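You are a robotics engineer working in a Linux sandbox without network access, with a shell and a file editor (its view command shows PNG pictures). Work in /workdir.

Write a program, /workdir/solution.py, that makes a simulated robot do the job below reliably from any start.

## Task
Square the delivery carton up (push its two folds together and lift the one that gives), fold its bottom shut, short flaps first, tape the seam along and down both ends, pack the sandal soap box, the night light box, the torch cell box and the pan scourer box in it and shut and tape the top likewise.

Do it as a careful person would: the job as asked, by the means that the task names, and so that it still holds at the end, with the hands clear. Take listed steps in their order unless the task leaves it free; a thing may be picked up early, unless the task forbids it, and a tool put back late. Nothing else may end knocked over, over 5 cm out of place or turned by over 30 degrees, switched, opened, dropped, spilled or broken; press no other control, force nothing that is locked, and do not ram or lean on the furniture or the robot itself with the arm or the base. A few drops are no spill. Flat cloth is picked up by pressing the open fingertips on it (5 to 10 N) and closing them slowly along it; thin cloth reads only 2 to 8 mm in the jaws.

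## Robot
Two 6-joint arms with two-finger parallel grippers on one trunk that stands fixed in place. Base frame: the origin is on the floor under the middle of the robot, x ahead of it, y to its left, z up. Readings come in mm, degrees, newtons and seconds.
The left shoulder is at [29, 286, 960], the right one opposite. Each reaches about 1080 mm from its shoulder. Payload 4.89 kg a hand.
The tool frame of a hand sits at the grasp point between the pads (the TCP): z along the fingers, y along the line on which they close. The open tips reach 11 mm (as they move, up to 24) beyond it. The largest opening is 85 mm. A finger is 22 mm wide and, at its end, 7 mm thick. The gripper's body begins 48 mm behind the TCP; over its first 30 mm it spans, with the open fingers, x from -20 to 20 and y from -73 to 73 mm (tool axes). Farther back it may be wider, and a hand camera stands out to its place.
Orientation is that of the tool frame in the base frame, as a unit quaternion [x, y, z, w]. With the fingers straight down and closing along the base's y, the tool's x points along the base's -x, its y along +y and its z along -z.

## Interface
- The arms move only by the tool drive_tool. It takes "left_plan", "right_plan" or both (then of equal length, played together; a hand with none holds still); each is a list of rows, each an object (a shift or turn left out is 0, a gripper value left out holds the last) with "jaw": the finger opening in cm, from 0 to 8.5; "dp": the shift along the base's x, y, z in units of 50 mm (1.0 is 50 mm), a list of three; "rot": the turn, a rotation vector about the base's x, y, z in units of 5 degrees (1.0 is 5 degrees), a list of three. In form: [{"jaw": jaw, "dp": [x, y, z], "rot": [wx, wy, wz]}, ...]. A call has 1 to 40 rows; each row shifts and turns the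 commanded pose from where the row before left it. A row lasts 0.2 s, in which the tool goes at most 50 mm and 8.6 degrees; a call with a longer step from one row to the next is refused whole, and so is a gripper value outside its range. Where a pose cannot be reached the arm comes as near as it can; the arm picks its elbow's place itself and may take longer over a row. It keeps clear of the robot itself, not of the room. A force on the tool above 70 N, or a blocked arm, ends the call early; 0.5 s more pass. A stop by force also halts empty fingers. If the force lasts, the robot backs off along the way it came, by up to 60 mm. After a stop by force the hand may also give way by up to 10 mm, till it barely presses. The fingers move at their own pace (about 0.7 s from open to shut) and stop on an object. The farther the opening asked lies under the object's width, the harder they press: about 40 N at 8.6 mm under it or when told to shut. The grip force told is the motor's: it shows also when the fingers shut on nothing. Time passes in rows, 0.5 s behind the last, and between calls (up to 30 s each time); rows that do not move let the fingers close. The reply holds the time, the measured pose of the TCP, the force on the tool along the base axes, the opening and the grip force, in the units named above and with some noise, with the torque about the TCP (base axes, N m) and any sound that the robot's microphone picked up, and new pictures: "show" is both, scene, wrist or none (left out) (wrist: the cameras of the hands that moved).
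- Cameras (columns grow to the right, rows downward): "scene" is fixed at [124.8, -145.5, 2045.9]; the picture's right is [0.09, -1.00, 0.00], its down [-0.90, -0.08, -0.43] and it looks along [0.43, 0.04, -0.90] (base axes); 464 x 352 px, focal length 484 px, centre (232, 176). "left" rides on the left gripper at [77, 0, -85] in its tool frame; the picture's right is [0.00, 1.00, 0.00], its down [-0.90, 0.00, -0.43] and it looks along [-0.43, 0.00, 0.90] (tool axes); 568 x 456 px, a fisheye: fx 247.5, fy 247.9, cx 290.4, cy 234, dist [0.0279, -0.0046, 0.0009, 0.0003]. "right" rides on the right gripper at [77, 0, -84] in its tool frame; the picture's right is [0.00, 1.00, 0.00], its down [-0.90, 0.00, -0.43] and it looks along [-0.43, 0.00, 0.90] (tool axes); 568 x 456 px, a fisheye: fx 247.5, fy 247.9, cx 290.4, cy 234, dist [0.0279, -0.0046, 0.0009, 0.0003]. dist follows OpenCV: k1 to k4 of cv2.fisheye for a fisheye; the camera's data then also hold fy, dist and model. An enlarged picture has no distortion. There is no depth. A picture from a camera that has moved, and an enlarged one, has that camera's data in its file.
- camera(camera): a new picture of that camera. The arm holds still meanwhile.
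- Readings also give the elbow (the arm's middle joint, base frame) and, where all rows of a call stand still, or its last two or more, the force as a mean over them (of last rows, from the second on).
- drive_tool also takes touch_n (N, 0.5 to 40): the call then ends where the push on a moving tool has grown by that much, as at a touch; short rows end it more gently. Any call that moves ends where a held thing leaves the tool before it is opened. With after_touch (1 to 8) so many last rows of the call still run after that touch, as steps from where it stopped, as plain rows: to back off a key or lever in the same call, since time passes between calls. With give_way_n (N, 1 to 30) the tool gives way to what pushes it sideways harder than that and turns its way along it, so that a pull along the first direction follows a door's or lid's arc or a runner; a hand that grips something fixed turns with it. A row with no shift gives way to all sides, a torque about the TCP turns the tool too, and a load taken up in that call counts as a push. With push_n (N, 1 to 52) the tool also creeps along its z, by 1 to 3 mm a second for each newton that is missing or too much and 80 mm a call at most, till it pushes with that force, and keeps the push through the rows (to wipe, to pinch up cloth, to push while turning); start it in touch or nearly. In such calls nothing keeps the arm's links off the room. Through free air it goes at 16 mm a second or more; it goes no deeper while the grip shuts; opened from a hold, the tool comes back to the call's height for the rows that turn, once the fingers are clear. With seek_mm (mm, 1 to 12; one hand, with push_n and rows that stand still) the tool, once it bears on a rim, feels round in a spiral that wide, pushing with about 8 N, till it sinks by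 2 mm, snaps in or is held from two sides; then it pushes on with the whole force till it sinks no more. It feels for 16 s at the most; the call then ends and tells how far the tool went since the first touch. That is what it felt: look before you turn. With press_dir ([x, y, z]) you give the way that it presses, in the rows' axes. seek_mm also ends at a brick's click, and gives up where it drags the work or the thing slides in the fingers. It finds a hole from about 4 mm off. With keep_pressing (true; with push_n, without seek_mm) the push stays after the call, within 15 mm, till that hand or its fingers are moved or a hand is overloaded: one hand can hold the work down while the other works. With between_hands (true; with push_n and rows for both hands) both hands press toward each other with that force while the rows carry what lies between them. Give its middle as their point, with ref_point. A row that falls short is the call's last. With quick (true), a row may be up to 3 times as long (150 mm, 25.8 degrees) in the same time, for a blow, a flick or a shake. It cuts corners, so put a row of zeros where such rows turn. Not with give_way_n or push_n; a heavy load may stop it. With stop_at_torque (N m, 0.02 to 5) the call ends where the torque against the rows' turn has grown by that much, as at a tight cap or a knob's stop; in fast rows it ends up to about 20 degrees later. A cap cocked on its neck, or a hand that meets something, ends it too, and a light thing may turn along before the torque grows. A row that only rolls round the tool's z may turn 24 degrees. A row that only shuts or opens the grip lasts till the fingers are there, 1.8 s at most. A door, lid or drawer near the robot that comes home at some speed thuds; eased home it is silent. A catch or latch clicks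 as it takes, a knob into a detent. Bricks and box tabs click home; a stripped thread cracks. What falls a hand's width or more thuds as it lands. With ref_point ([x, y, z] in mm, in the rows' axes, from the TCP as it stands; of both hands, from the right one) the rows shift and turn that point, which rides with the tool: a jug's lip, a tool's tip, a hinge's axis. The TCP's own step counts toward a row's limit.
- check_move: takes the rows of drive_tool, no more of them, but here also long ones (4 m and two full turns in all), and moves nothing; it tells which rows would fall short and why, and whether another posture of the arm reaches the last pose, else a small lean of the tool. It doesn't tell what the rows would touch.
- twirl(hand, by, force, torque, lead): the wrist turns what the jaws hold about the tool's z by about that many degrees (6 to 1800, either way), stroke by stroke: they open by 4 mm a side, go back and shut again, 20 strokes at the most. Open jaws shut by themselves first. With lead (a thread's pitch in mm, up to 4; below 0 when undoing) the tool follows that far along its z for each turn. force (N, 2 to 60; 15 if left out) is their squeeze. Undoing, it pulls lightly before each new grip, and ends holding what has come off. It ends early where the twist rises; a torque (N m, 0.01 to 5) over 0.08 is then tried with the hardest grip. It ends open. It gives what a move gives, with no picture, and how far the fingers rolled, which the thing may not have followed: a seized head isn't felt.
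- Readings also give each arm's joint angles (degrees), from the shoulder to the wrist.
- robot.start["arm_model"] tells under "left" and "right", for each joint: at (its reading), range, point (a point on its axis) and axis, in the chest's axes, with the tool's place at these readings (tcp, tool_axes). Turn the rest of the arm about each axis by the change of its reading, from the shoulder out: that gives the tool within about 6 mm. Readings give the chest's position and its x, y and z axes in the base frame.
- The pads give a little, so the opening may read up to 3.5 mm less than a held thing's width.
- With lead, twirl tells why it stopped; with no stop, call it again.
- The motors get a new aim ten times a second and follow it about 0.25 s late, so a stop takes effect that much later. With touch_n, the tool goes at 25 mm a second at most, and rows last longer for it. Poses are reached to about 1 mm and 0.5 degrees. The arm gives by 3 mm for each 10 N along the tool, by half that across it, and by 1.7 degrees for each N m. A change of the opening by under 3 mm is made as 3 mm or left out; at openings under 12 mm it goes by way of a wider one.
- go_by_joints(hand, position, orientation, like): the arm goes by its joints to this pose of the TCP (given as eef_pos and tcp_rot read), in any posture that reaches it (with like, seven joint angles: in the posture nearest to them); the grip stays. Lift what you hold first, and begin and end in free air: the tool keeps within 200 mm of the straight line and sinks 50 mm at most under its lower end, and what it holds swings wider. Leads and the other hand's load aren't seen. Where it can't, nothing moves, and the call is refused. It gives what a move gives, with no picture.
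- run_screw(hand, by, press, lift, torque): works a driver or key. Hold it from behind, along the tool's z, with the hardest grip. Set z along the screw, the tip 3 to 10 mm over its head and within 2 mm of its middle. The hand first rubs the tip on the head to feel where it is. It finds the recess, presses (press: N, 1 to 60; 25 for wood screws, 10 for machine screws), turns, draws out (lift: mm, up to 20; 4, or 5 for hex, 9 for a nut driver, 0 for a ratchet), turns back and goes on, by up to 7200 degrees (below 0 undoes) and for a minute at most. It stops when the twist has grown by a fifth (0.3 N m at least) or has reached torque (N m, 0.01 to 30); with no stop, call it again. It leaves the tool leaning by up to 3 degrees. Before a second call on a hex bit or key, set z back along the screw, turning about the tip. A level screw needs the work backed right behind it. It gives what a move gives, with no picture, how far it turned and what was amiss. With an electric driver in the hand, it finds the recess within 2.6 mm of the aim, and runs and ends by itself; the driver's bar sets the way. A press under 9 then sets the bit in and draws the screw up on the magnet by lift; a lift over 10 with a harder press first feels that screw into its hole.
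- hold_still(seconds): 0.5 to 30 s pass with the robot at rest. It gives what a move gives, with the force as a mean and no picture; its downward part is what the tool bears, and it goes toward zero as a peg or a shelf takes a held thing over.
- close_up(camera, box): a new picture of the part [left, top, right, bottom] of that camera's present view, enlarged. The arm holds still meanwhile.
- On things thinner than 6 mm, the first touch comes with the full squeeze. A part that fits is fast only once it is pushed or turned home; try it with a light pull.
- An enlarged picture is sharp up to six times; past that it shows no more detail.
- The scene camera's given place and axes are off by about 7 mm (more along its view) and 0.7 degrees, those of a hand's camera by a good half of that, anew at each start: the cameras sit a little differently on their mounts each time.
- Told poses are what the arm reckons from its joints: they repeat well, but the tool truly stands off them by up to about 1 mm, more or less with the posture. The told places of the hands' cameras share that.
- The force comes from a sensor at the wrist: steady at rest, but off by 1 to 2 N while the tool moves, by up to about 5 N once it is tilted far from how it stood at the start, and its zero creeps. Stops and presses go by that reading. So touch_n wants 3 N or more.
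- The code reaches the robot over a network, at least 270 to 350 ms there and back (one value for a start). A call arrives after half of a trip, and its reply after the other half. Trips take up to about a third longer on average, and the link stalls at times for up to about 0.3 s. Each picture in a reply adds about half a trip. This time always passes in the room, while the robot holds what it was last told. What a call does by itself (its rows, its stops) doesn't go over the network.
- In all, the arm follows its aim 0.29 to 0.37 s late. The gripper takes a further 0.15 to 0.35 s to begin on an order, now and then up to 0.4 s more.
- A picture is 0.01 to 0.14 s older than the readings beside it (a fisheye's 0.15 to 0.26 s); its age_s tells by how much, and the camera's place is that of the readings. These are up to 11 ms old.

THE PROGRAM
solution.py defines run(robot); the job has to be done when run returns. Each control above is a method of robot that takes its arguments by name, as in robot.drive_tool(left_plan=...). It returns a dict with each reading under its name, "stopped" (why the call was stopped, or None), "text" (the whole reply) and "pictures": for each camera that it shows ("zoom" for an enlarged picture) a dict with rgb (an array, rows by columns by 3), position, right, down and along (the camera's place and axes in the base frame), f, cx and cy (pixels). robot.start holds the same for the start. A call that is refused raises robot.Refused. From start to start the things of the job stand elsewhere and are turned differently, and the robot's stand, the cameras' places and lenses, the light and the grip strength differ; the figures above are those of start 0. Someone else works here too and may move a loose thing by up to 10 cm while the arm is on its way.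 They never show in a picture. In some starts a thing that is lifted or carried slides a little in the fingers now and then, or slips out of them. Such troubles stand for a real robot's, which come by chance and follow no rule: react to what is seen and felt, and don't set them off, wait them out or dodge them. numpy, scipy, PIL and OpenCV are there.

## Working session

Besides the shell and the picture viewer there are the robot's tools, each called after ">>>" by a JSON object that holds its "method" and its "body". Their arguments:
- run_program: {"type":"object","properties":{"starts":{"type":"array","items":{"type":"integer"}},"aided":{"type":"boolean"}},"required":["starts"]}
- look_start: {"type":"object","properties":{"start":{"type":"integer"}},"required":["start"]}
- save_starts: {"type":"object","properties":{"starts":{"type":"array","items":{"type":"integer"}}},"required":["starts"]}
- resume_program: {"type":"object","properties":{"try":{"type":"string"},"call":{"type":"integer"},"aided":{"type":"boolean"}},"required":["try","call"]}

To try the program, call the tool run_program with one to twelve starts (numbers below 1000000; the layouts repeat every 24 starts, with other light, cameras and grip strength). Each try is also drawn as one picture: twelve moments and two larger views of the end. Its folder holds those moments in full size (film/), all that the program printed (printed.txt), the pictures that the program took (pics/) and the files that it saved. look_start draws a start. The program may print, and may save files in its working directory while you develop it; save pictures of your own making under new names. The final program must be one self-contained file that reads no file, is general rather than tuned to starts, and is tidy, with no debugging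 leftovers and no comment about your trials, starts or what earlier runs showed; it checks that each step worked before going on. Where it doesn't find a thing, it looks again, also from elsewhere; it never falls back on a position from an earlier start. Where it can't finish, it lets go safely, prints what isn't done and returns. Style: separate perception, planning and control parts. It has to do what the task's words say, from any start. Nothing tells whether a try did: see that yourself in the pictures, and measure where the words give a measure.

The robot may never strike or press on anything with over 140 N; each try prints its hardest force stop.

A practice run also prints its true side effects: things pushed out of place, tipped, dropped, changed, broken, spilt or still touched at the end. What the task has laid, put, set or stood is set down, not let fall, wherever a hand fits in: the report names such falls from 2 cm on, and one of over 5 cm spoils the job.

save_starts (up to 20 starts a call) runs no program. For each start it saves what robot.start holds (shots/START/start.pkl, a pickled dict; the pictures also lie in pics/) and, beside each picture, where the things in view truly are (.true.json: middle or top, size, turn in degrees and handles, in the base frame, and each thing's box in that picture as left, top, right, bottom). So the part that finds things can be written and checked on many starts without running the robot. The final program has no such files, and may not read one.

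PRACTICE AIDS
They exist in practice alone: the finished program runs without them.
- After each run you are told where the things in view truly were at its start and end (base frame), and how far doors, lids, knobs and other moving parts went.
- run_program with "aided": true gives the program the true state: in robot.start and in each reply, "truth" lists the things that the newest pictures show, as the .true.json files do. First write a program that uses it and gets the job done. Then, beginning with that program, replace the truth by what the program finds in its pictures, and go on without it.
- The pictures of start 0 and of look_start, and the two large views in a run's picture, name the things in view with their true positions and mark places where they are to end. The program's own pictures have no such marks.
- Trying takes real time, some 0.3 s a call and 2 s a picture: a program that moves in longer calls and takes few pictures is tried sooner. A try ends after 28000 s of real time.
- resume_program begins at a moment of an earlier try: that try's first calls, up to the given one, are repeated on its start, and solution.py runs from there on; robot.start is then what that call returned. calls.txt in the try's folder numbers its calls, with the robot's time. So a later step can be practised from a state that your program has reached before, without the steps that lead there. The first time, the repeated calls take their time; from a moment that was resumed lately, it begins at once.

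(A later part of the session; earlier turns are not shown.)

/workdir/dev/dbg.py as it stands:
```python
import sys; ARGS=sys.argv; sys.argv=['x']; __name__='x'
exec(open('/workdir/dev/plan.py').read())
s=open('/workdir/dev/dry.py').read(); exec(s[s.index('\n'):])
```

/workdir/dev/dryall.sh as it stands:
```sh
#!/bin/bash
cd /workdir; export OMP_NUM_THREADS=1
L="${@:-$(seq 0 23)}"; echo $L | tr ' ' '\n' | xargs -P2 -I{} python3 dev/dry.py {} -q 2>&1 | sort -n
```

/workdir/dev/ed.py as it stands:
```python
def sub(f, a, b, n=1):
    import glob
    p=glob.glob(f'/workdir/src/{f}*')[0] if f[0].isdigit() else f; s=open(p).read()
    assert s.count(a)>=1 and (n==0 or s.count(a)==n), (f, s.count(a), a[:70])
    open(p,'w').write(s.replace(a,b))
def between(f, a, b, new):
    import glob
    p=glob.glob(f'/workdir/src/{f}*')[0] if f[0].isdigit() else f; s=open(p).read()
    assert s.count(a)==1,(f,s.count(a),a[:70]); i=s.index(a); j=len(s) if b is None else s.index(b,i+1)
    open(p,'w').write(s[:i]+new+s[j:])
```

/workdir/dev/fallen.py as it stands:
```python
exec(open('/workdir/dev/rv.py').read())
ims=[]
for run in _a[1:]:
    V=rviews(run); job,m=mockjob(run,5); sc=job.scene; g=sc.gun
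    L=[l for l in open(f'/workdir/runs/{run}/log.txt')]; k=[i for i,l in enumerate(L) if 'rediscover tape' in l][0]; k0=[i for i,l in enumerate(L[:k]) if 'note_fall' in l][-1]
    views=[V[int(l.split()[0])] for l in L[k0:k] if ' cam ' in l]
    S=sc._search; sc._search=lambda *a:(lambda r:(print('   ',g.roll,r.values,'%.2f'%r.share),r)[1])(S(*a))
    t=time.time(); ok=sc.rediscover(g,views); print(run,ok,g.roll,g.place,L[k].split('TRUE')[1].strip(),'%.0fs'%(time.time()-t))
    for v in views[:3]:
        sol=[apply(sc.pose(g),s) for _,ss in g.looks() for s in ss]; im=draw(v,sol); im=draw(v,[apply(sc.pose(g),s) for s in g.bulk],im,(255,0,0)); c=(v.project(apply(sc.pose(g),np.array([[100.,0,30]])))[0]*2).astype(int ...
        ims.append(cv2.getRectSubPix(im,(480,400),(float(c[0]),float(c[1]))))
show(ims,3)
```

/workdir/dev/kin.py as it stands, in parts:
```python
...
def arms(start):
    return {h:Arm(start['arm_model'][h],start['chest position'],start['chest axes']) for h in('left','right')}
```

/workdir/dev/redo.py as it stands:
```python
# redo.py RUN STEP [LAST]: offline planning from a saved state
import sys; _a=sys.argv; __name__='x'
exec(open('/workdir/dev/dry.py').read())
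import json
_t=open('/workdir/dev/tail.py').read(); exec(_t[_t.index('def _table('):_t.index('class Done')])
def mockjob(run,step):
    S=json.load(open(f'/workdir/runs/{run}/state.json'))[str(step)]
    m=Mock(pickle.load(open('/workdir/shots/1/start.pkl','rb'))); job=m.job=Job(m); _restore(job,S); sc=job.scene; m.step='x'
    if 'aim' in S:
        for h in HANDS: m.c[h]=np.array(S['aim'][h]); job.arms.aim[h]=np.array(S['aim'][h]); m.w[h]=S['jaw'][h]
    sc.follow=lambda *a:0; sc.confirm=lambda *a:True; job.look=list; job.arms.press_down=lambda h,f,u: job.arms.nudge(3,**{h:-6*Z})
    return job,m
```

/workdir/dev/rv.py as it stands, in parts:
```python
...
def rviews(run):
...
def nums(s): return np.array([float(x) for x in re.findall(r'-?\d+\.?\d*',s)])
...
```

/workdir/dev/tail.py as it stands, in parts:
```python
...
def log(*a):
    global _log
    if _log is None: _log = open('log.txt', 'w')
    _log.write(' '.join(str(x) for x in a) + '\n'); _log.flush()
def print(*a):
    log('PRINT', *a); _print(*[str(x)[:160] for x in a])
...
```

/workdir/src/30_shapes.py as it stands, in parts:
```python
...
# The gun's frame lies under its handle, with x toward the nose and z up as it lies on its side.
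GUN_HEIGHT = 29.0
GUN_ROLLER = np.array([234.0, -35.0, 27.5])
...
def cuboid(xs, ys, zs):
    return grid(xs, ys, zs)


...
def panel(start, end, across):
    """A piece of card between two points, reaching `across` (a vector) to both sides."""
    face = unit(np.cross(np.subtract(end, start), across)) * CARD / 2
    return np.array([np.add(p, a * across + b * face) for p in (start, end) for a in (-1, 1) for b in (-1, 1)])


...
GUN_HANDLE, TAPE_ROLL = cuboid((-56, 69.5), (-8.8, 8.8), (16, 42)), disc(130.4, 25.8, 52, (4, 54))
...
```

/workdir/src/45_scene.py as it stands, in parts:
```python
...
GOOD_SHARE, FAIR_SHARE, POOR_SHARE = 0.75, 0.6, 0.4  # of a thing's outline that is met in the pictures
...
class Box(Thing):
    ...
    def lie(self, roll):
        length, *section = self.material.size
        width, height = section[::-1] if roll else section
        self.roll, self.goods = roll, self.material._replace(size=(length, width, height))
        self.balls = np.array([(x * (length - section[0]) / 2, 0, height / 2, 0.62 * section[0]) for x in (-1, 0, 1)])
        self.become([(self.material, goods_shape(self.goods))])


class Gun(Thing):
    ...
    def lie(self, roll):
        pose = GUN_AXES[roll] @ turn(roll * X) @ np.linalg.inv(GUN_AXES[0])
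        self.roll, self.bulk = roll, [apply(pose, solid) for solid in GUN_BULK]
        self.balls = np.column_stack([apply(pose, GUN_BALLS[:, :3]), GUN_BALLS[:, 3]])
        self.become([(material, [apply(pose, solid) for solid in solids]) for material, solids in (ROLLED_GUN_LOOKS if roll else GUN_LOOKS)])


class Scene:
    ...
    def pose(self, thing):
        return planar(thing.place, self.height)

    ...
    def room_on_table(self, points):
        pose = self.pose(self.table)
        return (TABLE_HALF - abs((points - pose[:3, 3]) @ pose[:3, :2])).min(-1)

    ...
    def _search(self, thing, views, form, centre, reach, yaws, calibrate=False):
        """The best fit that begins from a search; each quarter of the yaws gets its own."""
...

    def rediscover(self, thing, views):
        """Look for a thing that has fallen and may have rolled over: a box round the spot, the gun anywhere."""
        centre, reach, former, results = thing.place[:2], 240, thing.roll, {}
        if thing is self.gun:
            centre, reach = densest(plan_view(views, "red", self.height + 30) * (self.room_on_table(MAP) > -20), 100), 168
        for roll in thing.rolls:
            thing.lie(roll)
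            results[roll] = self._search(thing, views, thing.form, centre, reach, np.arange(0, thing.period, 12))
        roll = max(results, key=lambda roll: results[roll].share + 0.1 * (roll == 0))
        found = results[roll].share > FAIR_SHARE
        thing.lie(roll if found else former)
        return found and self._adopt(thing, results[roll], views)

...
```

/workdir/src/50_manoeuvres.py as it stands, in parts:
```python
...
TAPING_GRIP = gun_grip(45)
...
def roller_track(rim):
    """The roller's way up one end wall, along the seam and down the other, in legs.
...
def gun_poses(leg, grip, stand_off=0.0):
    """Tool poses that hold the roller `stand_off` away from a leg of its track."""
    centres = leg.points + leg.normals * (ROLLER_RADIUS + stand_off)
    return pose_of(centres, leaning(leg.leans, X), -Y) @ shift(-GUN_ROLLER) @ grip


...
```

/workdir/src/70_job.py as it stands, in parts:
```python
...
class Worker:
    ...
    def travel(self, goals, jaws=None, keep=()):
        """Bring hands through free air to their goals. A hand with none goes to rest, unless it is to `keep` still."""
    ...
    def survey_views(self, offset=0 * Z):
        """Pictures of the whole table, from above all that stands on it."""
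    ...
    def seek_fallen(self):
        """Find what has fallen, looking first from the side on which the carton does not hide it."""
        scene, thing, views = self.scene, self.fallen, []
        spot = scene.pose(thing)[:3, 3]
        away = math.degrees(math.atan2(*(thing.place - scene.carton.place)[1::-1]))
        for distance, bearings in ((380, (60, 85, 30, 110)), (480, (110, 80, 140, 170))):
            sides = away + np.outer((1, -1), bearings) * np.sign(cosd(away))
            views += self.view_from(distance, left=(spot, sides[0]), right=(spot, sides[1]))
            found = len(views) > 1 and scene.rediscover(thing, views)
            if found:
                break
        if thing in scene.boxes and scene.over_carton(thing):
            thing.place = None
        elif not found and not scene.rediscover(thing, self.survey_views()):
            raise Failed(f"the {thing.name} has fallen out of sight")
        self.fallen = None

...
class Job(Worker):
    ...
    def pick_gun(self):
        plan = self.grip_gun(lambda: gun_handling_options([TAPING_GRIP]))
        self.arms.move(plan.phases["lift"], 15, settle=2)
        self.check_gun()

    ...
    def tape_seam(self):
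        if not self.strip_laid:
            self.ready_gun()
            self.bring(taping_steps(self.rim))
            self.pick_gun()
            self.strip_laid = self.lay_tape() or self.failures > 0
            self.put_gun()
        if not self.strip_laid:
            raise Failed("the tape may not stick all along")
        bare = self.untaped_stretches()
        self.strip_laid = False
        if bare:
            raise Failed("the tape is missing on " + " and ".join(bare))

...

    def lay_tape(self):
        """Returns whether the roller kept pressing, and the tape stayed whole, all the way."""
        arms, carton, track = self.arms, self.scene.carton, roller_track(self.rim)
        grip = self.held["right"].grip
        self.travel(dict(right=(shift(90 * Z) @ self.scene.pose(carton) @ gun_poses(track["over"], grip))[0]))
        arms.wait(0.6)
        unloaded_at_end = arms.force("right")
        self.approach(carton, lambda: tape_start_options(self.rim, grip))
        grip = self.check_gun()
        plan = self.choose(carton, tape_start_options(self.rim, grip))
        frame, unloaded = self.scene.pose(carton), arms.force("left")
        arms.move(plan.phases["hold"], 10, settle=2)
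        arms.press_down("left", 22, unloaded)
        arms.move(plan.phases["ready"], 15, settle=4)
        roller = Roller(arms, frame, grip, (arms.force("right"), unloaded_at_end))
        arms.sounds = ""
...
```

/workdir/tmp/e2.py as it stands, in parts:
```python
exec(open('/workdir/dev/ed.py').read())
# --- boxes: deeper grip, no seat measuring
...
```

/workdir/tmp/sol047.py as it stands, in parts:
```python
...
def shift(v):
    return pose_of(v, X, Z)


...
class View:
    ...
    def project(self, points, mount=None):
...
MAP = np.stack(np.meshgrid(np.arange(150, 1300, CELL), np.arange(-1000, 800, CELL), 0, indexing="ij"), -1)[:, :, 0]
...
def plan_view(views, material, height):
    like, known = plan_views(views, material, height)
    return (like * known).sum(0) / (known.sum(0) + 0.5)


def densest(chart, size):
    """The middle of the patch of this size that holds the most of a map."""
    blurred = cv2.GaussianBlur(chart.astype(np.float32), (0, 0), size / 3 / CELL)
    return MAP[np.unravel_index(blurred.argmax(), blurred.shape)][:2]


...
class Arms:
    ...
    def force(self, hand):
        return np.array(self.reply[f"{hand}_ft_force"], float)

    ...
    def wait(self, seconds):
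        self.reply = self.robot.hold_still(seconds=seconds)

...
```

View /workdir/tmp/m.png

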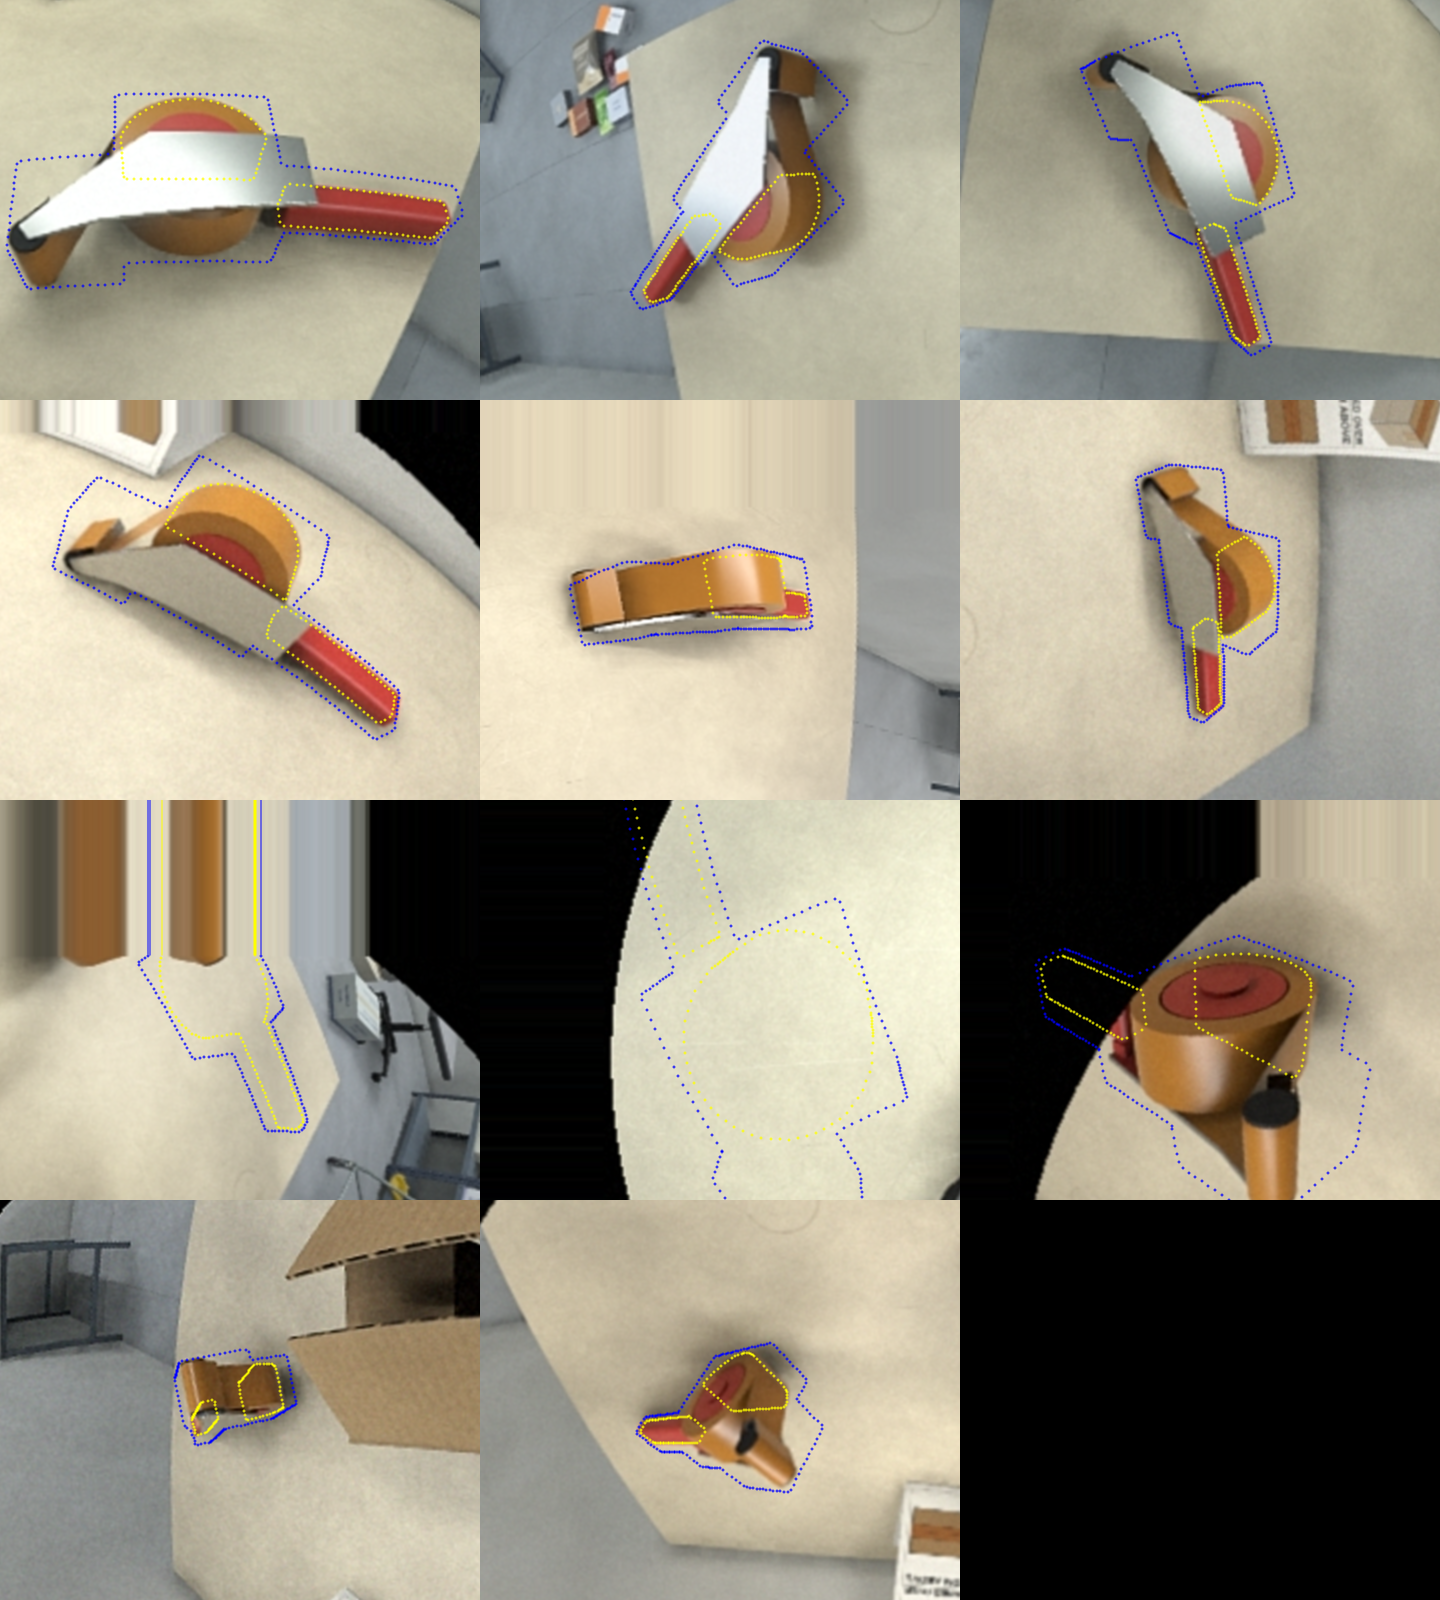

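```bash
cd /workdir && cat > tmp/e.py <<'EOF'
exec(open('/workdir/dev/ed.py').read())
between('45','    def rediscover(self','        roll = max(results','''    def spot_gun(self, views):
        """Note roughly where the gun has tumbled to."""
        self.gun.place[:2] = densest(plan_view(views, "red", self.height + 30) * (self.room_on_table(MAP) > -20), 100)

    def rediscover(self, thing, views):
        """Look all round the spot where a thing has fallen; it may have rolled over."""
        former, results = thing.roll, {}
        for roll in thing.rolls:
            thing.lie(roll)
            results[roll] = self._search(thing, views, thing.form, thing.place[:2], 240, np.arange(0, thing.period, 12))
''')
sub('70','''        spot = scene.pose(thing)[:3, 3]
''','''        if thing is scene.gun:
            scene.spot_gun(self.survey_views())
        spot = scene.pose(thing)[:3, 3]
''')
EOF
python3 tmp/e.py; cat > tmp/f2.py <<'EOF'
exec(open('/workdir/dev/rv.py').read())
span=panel((177,49,29),(216,-28,29),25*Z); nose=cuboid((222,246),(-45,0),(4,54)); short=cuboid((-56,62),(-8.8,8.8),(16,42))
half=TAPE_ROLL[TAPE_ROLL[:,1]>35]
VAR={'a':ROLLED_GUN_LOOKS,'b':[("red",[GUN_HANDLE]),("roll",[TAPE_ROLL,GUN_HANDLE,span,nose])],'c':[("red",[GUN_HANDLE]),("roll",[TAPE_ROLL,GUN_HANDLE])],'d':[("red",[GUN_HANDLE]),("roll",[TAPE_ROLL,GUN_HANDLE,span])]}
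for run in _a[1:]:
    V=rviews(run); job,m=mockjob(run,5); sc=job.scene; g=sc.gun
    L=[l for l in open(f'/workdir/runs/{run}/log.txt')]; K=[i for i,l in enumerate(L) if 'rediscover tape' in l]; k=K[0]; k0=[i for i,l in enumerate(L[:k]) if 'note_fall' in l][-1]
    T=nums(L[k].split('TRUE')[1])[[0,1,3]]
    views=[V[int(l.split()[0])] for l in L[k0:K[min(2,len(K)-1)]] if ' cam ' in l]
    if len(views)>6: sc.spot_gun(views[-6:]); print('spot',g.place,T)
    views=sorted([v for v in views if np.linalg.norm(v.project(np.array([[*T[:2],770.]]))[0]-[290,200])<200],key=lambda v:np.linalg.norm(v.told[:3,3]-[*T[:2],770]))[:3]
    for n,var in VAR.items():
        ROLLED_GUN_LOOKS=var; out=[]
        for r in g.rolls:
            g.lie(r); R=sc._search(g,views,g.form,T[:2],64,np.arange(0,360,12)); out.append(R)
        b=max(out,key=lambda r:r.share); print(run,len(views),n,*['%.2f'%r.share for r in out],b.values-T)
EOF
export OMP_NUM_THREADS=1; python3 tmp/f2.py 047_start51 047_start59 046_start32 046_start40 > tmp/a.txt & python3 tmp/f2.py 047_start63 046_start43 046_start46 046_start33 > tmp/b.txt; wait; cat tmp/a.txt tmp/b.txt
```

```text
047_start51 3 a 0.37 0.52 0.69 0.42 [ 0.8 -2.8 -1. ]
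047_start51 3 b 0.37 0.43 0.58 0.30 [ 0.8 -2.8 -1.2]
047_start51 3 c 0.37 0.54 0.66 0.38 [ 0.6 -2.4 -1.2]
047_start51 3 d 0.37 0.48 0.61 0.34 [ 0.7 -2.6 -1.1]
spot [1046.  -616.    31.6] [1059. -614.  114.]
047_start59 3 a 0.40 0.81 0.56 0.59 [-0.9  0.6  3.6]
047_start59 3 b 0.40 0.48 0.39 0.46 [-1.   2.7  0.7]
047_start59 3 c 0.40 0.70 0.47 0.56 [-0.7  1.1  2.5]
047_start59 3 d 0.40 0.54 0.41 0.49 [-1.   2.6  1. ]
spot [ 982.  -464.     7.7] [ 983. -470.  129.]
046_start32 3 a 0.42 0.50 0.38 0.76 [-2.9 -0.3  0.3]
046_start32 3 b 0.42 0.33 0.30 0.79 [-2.1 -1.3  0.5]
046_start32 3 c 0.42 0.44 0.36 0.87 [-2.7 -0.7  0.2]
046_start32 3 d 0.42 0.37 0.33 0.82 [-2.2 -1.4  0.3]
spot [1206.  -544.    47.1] [1203. -547.  152.]
046_start40 3 a 0.42 0.61 0.30 0.72 [0.1 0.2 0.4]
046_start40 3 b 0.42 0.43 0.26 0.85 [0.  0.5 0.4]
046_start40 3 c 0.42 0.62 0.31 0.87 [0.1 0.4 0.4]
046_start40 3 d 0.42 0.48 0.28 0.89 [ 0.6 -0.   0.5]
047_start63 3 a 0.93 0.44 0.64 0.40 [0.2 0.2 0.6]
047_start63 3 b 0.93 0.38 0.45 0.29 [0.2 0.2 0.6]
047_start63 3 c 0.93 0.47 0.60 0.37 [0.2 0.2 0.6]
047_start63 3 d 0.93 0.35 0.51 0.33 [0.2 0.2 0.6]
046_start43 2 a 0.32 0.34 0.62 0.42 [0.3 1.2 0.3]
046_start43 2 b 0.32 0.27 0.52 0.23 [1.6 1.1 0.3]
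046_start43 2 c 0.32 0.34 0.58 0.35 [-0.1  1.2  0.3]
046_start43 2 d 0.32 0.34 0.58 0.32 [1.2 1.1 0.4]
046_start46 1 a 0.92 0.66 0.53 0.64 [ 0.6 -0.1  0.8]
046_start46 1 b 0.92 0.48 0.49 0.48 [ 0.6 -0.1  0.8]
046_start46 1 c 0.92 0.57 0.52 0.52 [ 0.6 -0.1  0.8]
046_start46 1 d 0.92 0.53 0.48 0.50 [ 0.6 -0.1  0.8]
spot [ 974.  -576.    37.8] [ 973. -584.  124.]
046_start33 3 a 0.32 0.39 0.42 0.75 [1.2 0.3 0.1]
046_start33 3 b 0.32 0.32 0.30 0.79 [ 1.7 -0.8  0.3]
046_start33 3 c 0.32 0.46 0.40 0.88 [1.2 0.1 0.1]
046_start33 3 d 0.32 0.38 0.34 0.82 [ 1.6 -1.1  0. ]
```

```bash
cd /workdir && python3 - <<'EOF'
import glob,re,numpy as np
np.set_printoptions(precision=2,suppress=True)
W=[]
for f in sorted(glob.glob('/workdir/runs/04[267]_*/log.txt')):
    L=open(f).read().split('\n')
    for i,l in enumerate(L):
        if 'pick_gun' in l and 'w22' in l:
            F=lambda s:np.array([float(x) for x in re.findall(r'-?\d+\.?\d*',re.findall(r'F\[(.*?)\]',s)[-1])])
            W.append(F(l)-F([x for x in L[:i] if 'travel' in x][-1]))
W=np.array(W); print(len(W),W.mean(0),W.std(0))
EOF
cat > tmp/e.py <<'EOF'
exec(open('/workdir/dev/ed.py').read())
sub('45','found = results[roll].share > FAIR_SHARE','found = results[roll].share > FAIR_SHARE - 0.1 * (thing is self.gun)')
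sub('30','GUN_HEIGHT = 29.0','GUN_HEIGHT, GUN_WEIGHT = 29.0, 4.9')
sub('70','''            self.pick_gun()
            self.strip_laid = self.lay_tape() or''','''            unloaded_at_end = self.read_force_at_last_lean() - GUN_WEIGHT * Z
            self.pick_gun()
            self.strip_laid = self.lay_tape(unloaded_at_end) or''')
sub('70','''    def lay_tape(self):''','''    def read_force_at_last_lean(self):
        """The force sensor's zero depends on how the hand is tilted."""
        over = gun_poses(roller_track(self.rim)["over"], TAPING_GRIP)[0]
        self.travel(dict(right=shift(60 * Z) @ self.scene.pose(self.scene.carton) @ over))
        self.arms.wait(0.6)
        return self.arms.force("right")

    def lay_tape(self, unloaded_at_end):''')
sub('70','''        self.travel(dict(right=(shift(90 * Z) @ self.scene.pose(carton) @ gun_poses(track["over"], grip))[0]))
        arms.wait(0.6)
        unloaded_at_end = arms.force("right")
''','')
EOF
python3 tmp/e.py; cat > dev/cmpforce.py <<'EOF'
_lt = Job.lay_tape
def lay_tape(self, u):
    log('    FORCE CMP', u, self.read_force_at_last_lean())
    return _lt(self, u)
Job.lay_tape = lay_tape
EOF
(time dev/dryall.sh) > tmp/dry.txt 2>&1 &
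sleep 5
```

```text
70 [-0.02 -0.02 -4.49] [0.43 0.44 0.57]
```

```bash
cd /workdir && sleep 560; cut -c1-300 tmp/dry.txt
```

```text
(no output)
```

```bash
cd /workdir && for i in $(seq 56); do grep -q real tmp/dry.txt && break; sleep 10; done; sed -i 's/GUN_WEIGHT = 29.0, 4.9/GUN_WEIGHT = 29.0, 4.5/' src/30_shapes.py; sed 's/calls[0-9]* pics[0-9]* //; s/lay .*{/{/' tmp/dry.txt | cut -c1-200
```

```text
0 ok t770 cpu24 squa[713,-224,-41] stan[588,-174,-50] {}
1 ok t799 cpu16 squa[514,-164,-90] stan[514,-189,-40] {}
2 ok t798 cpu19 squa[492,-1,-80] stan[517,-76,-40] {}
3 ok t883 cpu49 GUN[40,-80,30] squa[380,-195,-80] stan[380,-195,-80] tape~[405,-120,-20] {}
4 ok t798 cpu27 squa[743,-186,-57] stan[618,-161,-50] {}
5 ok t811 cpu28 squa[626,-128,-30] stan[601,-253,-50] {}
6 ok t788 cpu17 squa[559,-249,-79] stan[559,-249,-50] {}
7 ok t784 cpu20 squa[471,-170,-69] stan[471,-195,-40] {}
8 ok t788 cpu17 squa[614,-123,-72] stan[589,-173,-50] {}
9 ok t783 cpu31 squa[767,-183,-53] stan[592,-158,-50] {}
10 ok t891 cpu60 GUN[20,-80,30] squa[386,-273,-90] stan~[411,-273,-70] stan[486,-348,-60] {}
11 ok t912 cpu83 squa[754,-163,-90] stan[729,-188,-90] tape~[729,-163,-40] {}
12 ok t933 cpu82 squa[795,-154,-90] stan[745,-154,-90] tape~[720,-104,-40] {}
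13 ok t896 cpu80 squa[386,-271,-50] stan~[436,-271,-50] stan[436,-271,-50] tape~[461,-246,-40] {}
14 ok t800 cpu15 squa[625,-211,-65] stan[600,-236,-50] {}
15 ok t822 cpu22 GUN[40,-80,15] squa[427,-229,-93] stan[402,-129,-20] {}
16 ok t983 cpu141 squa[797,-258,-60] GUN[40,-40,-30] stan[747,-208,-80] tape~[747,-233,-40] {'room': (4, 'lay the c')} tape the :squeeze=5 lay the c:squeeze=4
17 ok t870 cpu52 GUN[20,-20,30] squa[410,-221,-97] stan~[410,-221,-80] stan[485,-371,-60] {}
18 ok t796 cpu25 squa[720,-167,-54] stan[620,-142,-50] {'links': (4, 'tape the ')}
19 ok t887 cpu122 squa[786,-171,-64] stan[736,-221,-80] tape~[711,-221,-40] {}
20 ok t897 cpu57 GUN[0,0,15] squa[453,-257,-101] stan[453,-257,-100] tape~[503,-257,-50] {}
21 ok t855 cpu29 GUN[0,-40,15] squa[606,-220,-100] stan[581,-270,-50] {}
22 ok t929 cpu83 squa[811,-180,-70] stan[711,-180,-80] tape~[736,-130,-40] {}
23 ok t824 cpu26 squa[580,-166,-112] stan[580,-166,-100] tape~[580,-166,-50] {}

real	9m46.428s
user	18m23.099s
sys	0m16.772s
```

```bash
cd /workdir && ls && ls runs | tail -30 && wc -l src/*
```

```text
__pycache__
dev
pics
runs
shots
solution.py
src
start0
tmp
042_start43
042_start45
042_start47
043_start43
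044_start43
045_start43
046_start24
046_start26
046_start27
046_start32
046_start33
046_start35
046_start36
046_start37
046_start40
046_start43
046_start44
046_start46
047_start50
047_start51
047_start58
047_start59
047_start60
047_start61
047_start63
047_start64
047_start65
047_start67
047_start68
047_start70
    18 src/00_head.py
    87 src/10_geometry.py
   110 src/20_robot.py
   100 src/30_shapes.py
   302 src/40_vision.py
   239 src/45_scene.py
   413 src/50_manoeuvres.py
   218 src/55_planner.py
   157 src/60_control.py
   729 src/70_job.py
  2373 total
```

```bash
cd /workdir && cat dev/mk.sh dev/build.sh && cat dev/drops.py dev/cmpforce.py && ls dev
```

```text
#!/bin/bash
# mk.sh [-r TRY STEP] [-s STOP_AFTER] [extra tails]
cd /workdir; : > tmp/cfg.py
while [ $# -gt 0 ]; do case $1 in
 -r) python3 - "$2" "$3" >> tmp/cfg.py <<'PY'
import json,sys
S=json.load(open(f'/workdir/runs/{sys.argv[1]}/state.json'))[sys.argv[2]]; S['step']=int(sys.argv[2]); print('RESUME =',repr(S)); sys.stderr.write(f"resume call {S['call']}\n")
PY
 shift 3;;
 -s) echo "STOP_AFTER = $2" >> tmp/cfg.py; shift 2;;
 *) cat $1 >> tmp/cfg.py; shift;;
esac; done
dev/build.sh dev/tail.py tmp/cfg.py
#!/bin/bash
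# build.sh [tail files...]  -> solution.py
cd /workdir; cat src/[0-9]*.py "$@" > solution.py; python3 -m py_compile solution.py && wc -l solution.py
# fault injection: open the jaws once with the gun, once with a box
DROP = {}
_drv = Arms._drive
def _drive(self, rows, touch):
    if not DROP:
        rnd = np.random.default_rng(int(abs(sum(self.robot.start['pictures']['scene']['position'])) * 1000))
        DROP.update(rnd=rnd, gun=int(rnd.integers(0, GUN_N)), box=int(rnd.integers(0, 9)))
    names = [f.name for f in traceback.extract_stack()]
    hand = next(iter(self.carrying), None)
    kind = 'box' if 'pack' in names else 'gun' if 'tape_seam' in names else None
    if hand in rows and kind and not touch and 'roll' not in names and 'set_jaws' not in names and 'fetch_gun' not in names:
        DROP[kind] -= 1
        if DROP[kind] == -1:
            r = int(DROP['rnd'].integers(1, len(rows[hand]) + 1)); jaw = self.jaw[hand]
            _drv(self, {h: p[:r] for h, p in rows.items()}, None)
            log('    INJECTED DROP', kind, names[-6:], r, len(rows[hand]))
            for j in (self.width(hand) + 12, self.width(hand) + 12, jaw):
                self.reply = self.robot.drive_tool(**{f'{hand}_plan': [{'jaw': j / 10}] * 2})
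            self.forget_aims()
            return f'stopped in row {r} ({hand} hand): the held thing left the tool'
    return _drv(self, rows, touch)
Arms._drive = _drive
GUN_N = 9
_lt = Job.lay_tape
def lay_tape(self, u):
    log('    FORCE CMP', u, self.read_force_at_last_lean())
    return _lt(self, u)
Job.lay_tape = lay_tape
base0.py
build.sh
cam.py
cmpforce.py
data.py
dbg.py
drops.py
dry.py
dryall.sh
e1.py
e10.py
e11.py
e12.py
e13.py
e2.py
e3.py
e4.py
e5.py
e6.py
e6m.py
e7.py
e7m.py
e8.py
e8m.py
e9.py
ed.py
fallen.py
g1.py
gun0.py
kin.py
last.sh
lib.py
lowstat.py
mk.sh
mock.py
mont.py
once.py
p1.py
plan.py
probe_arms.py
probe_link.py
probe_look.py
probe_room.py
probe_sq.py
redo.py
rv.py
s1.py
st0.py
st1.py
st2.py
tail.py
tail0.py
tapepics.py
tapestat.py
vk.py
```

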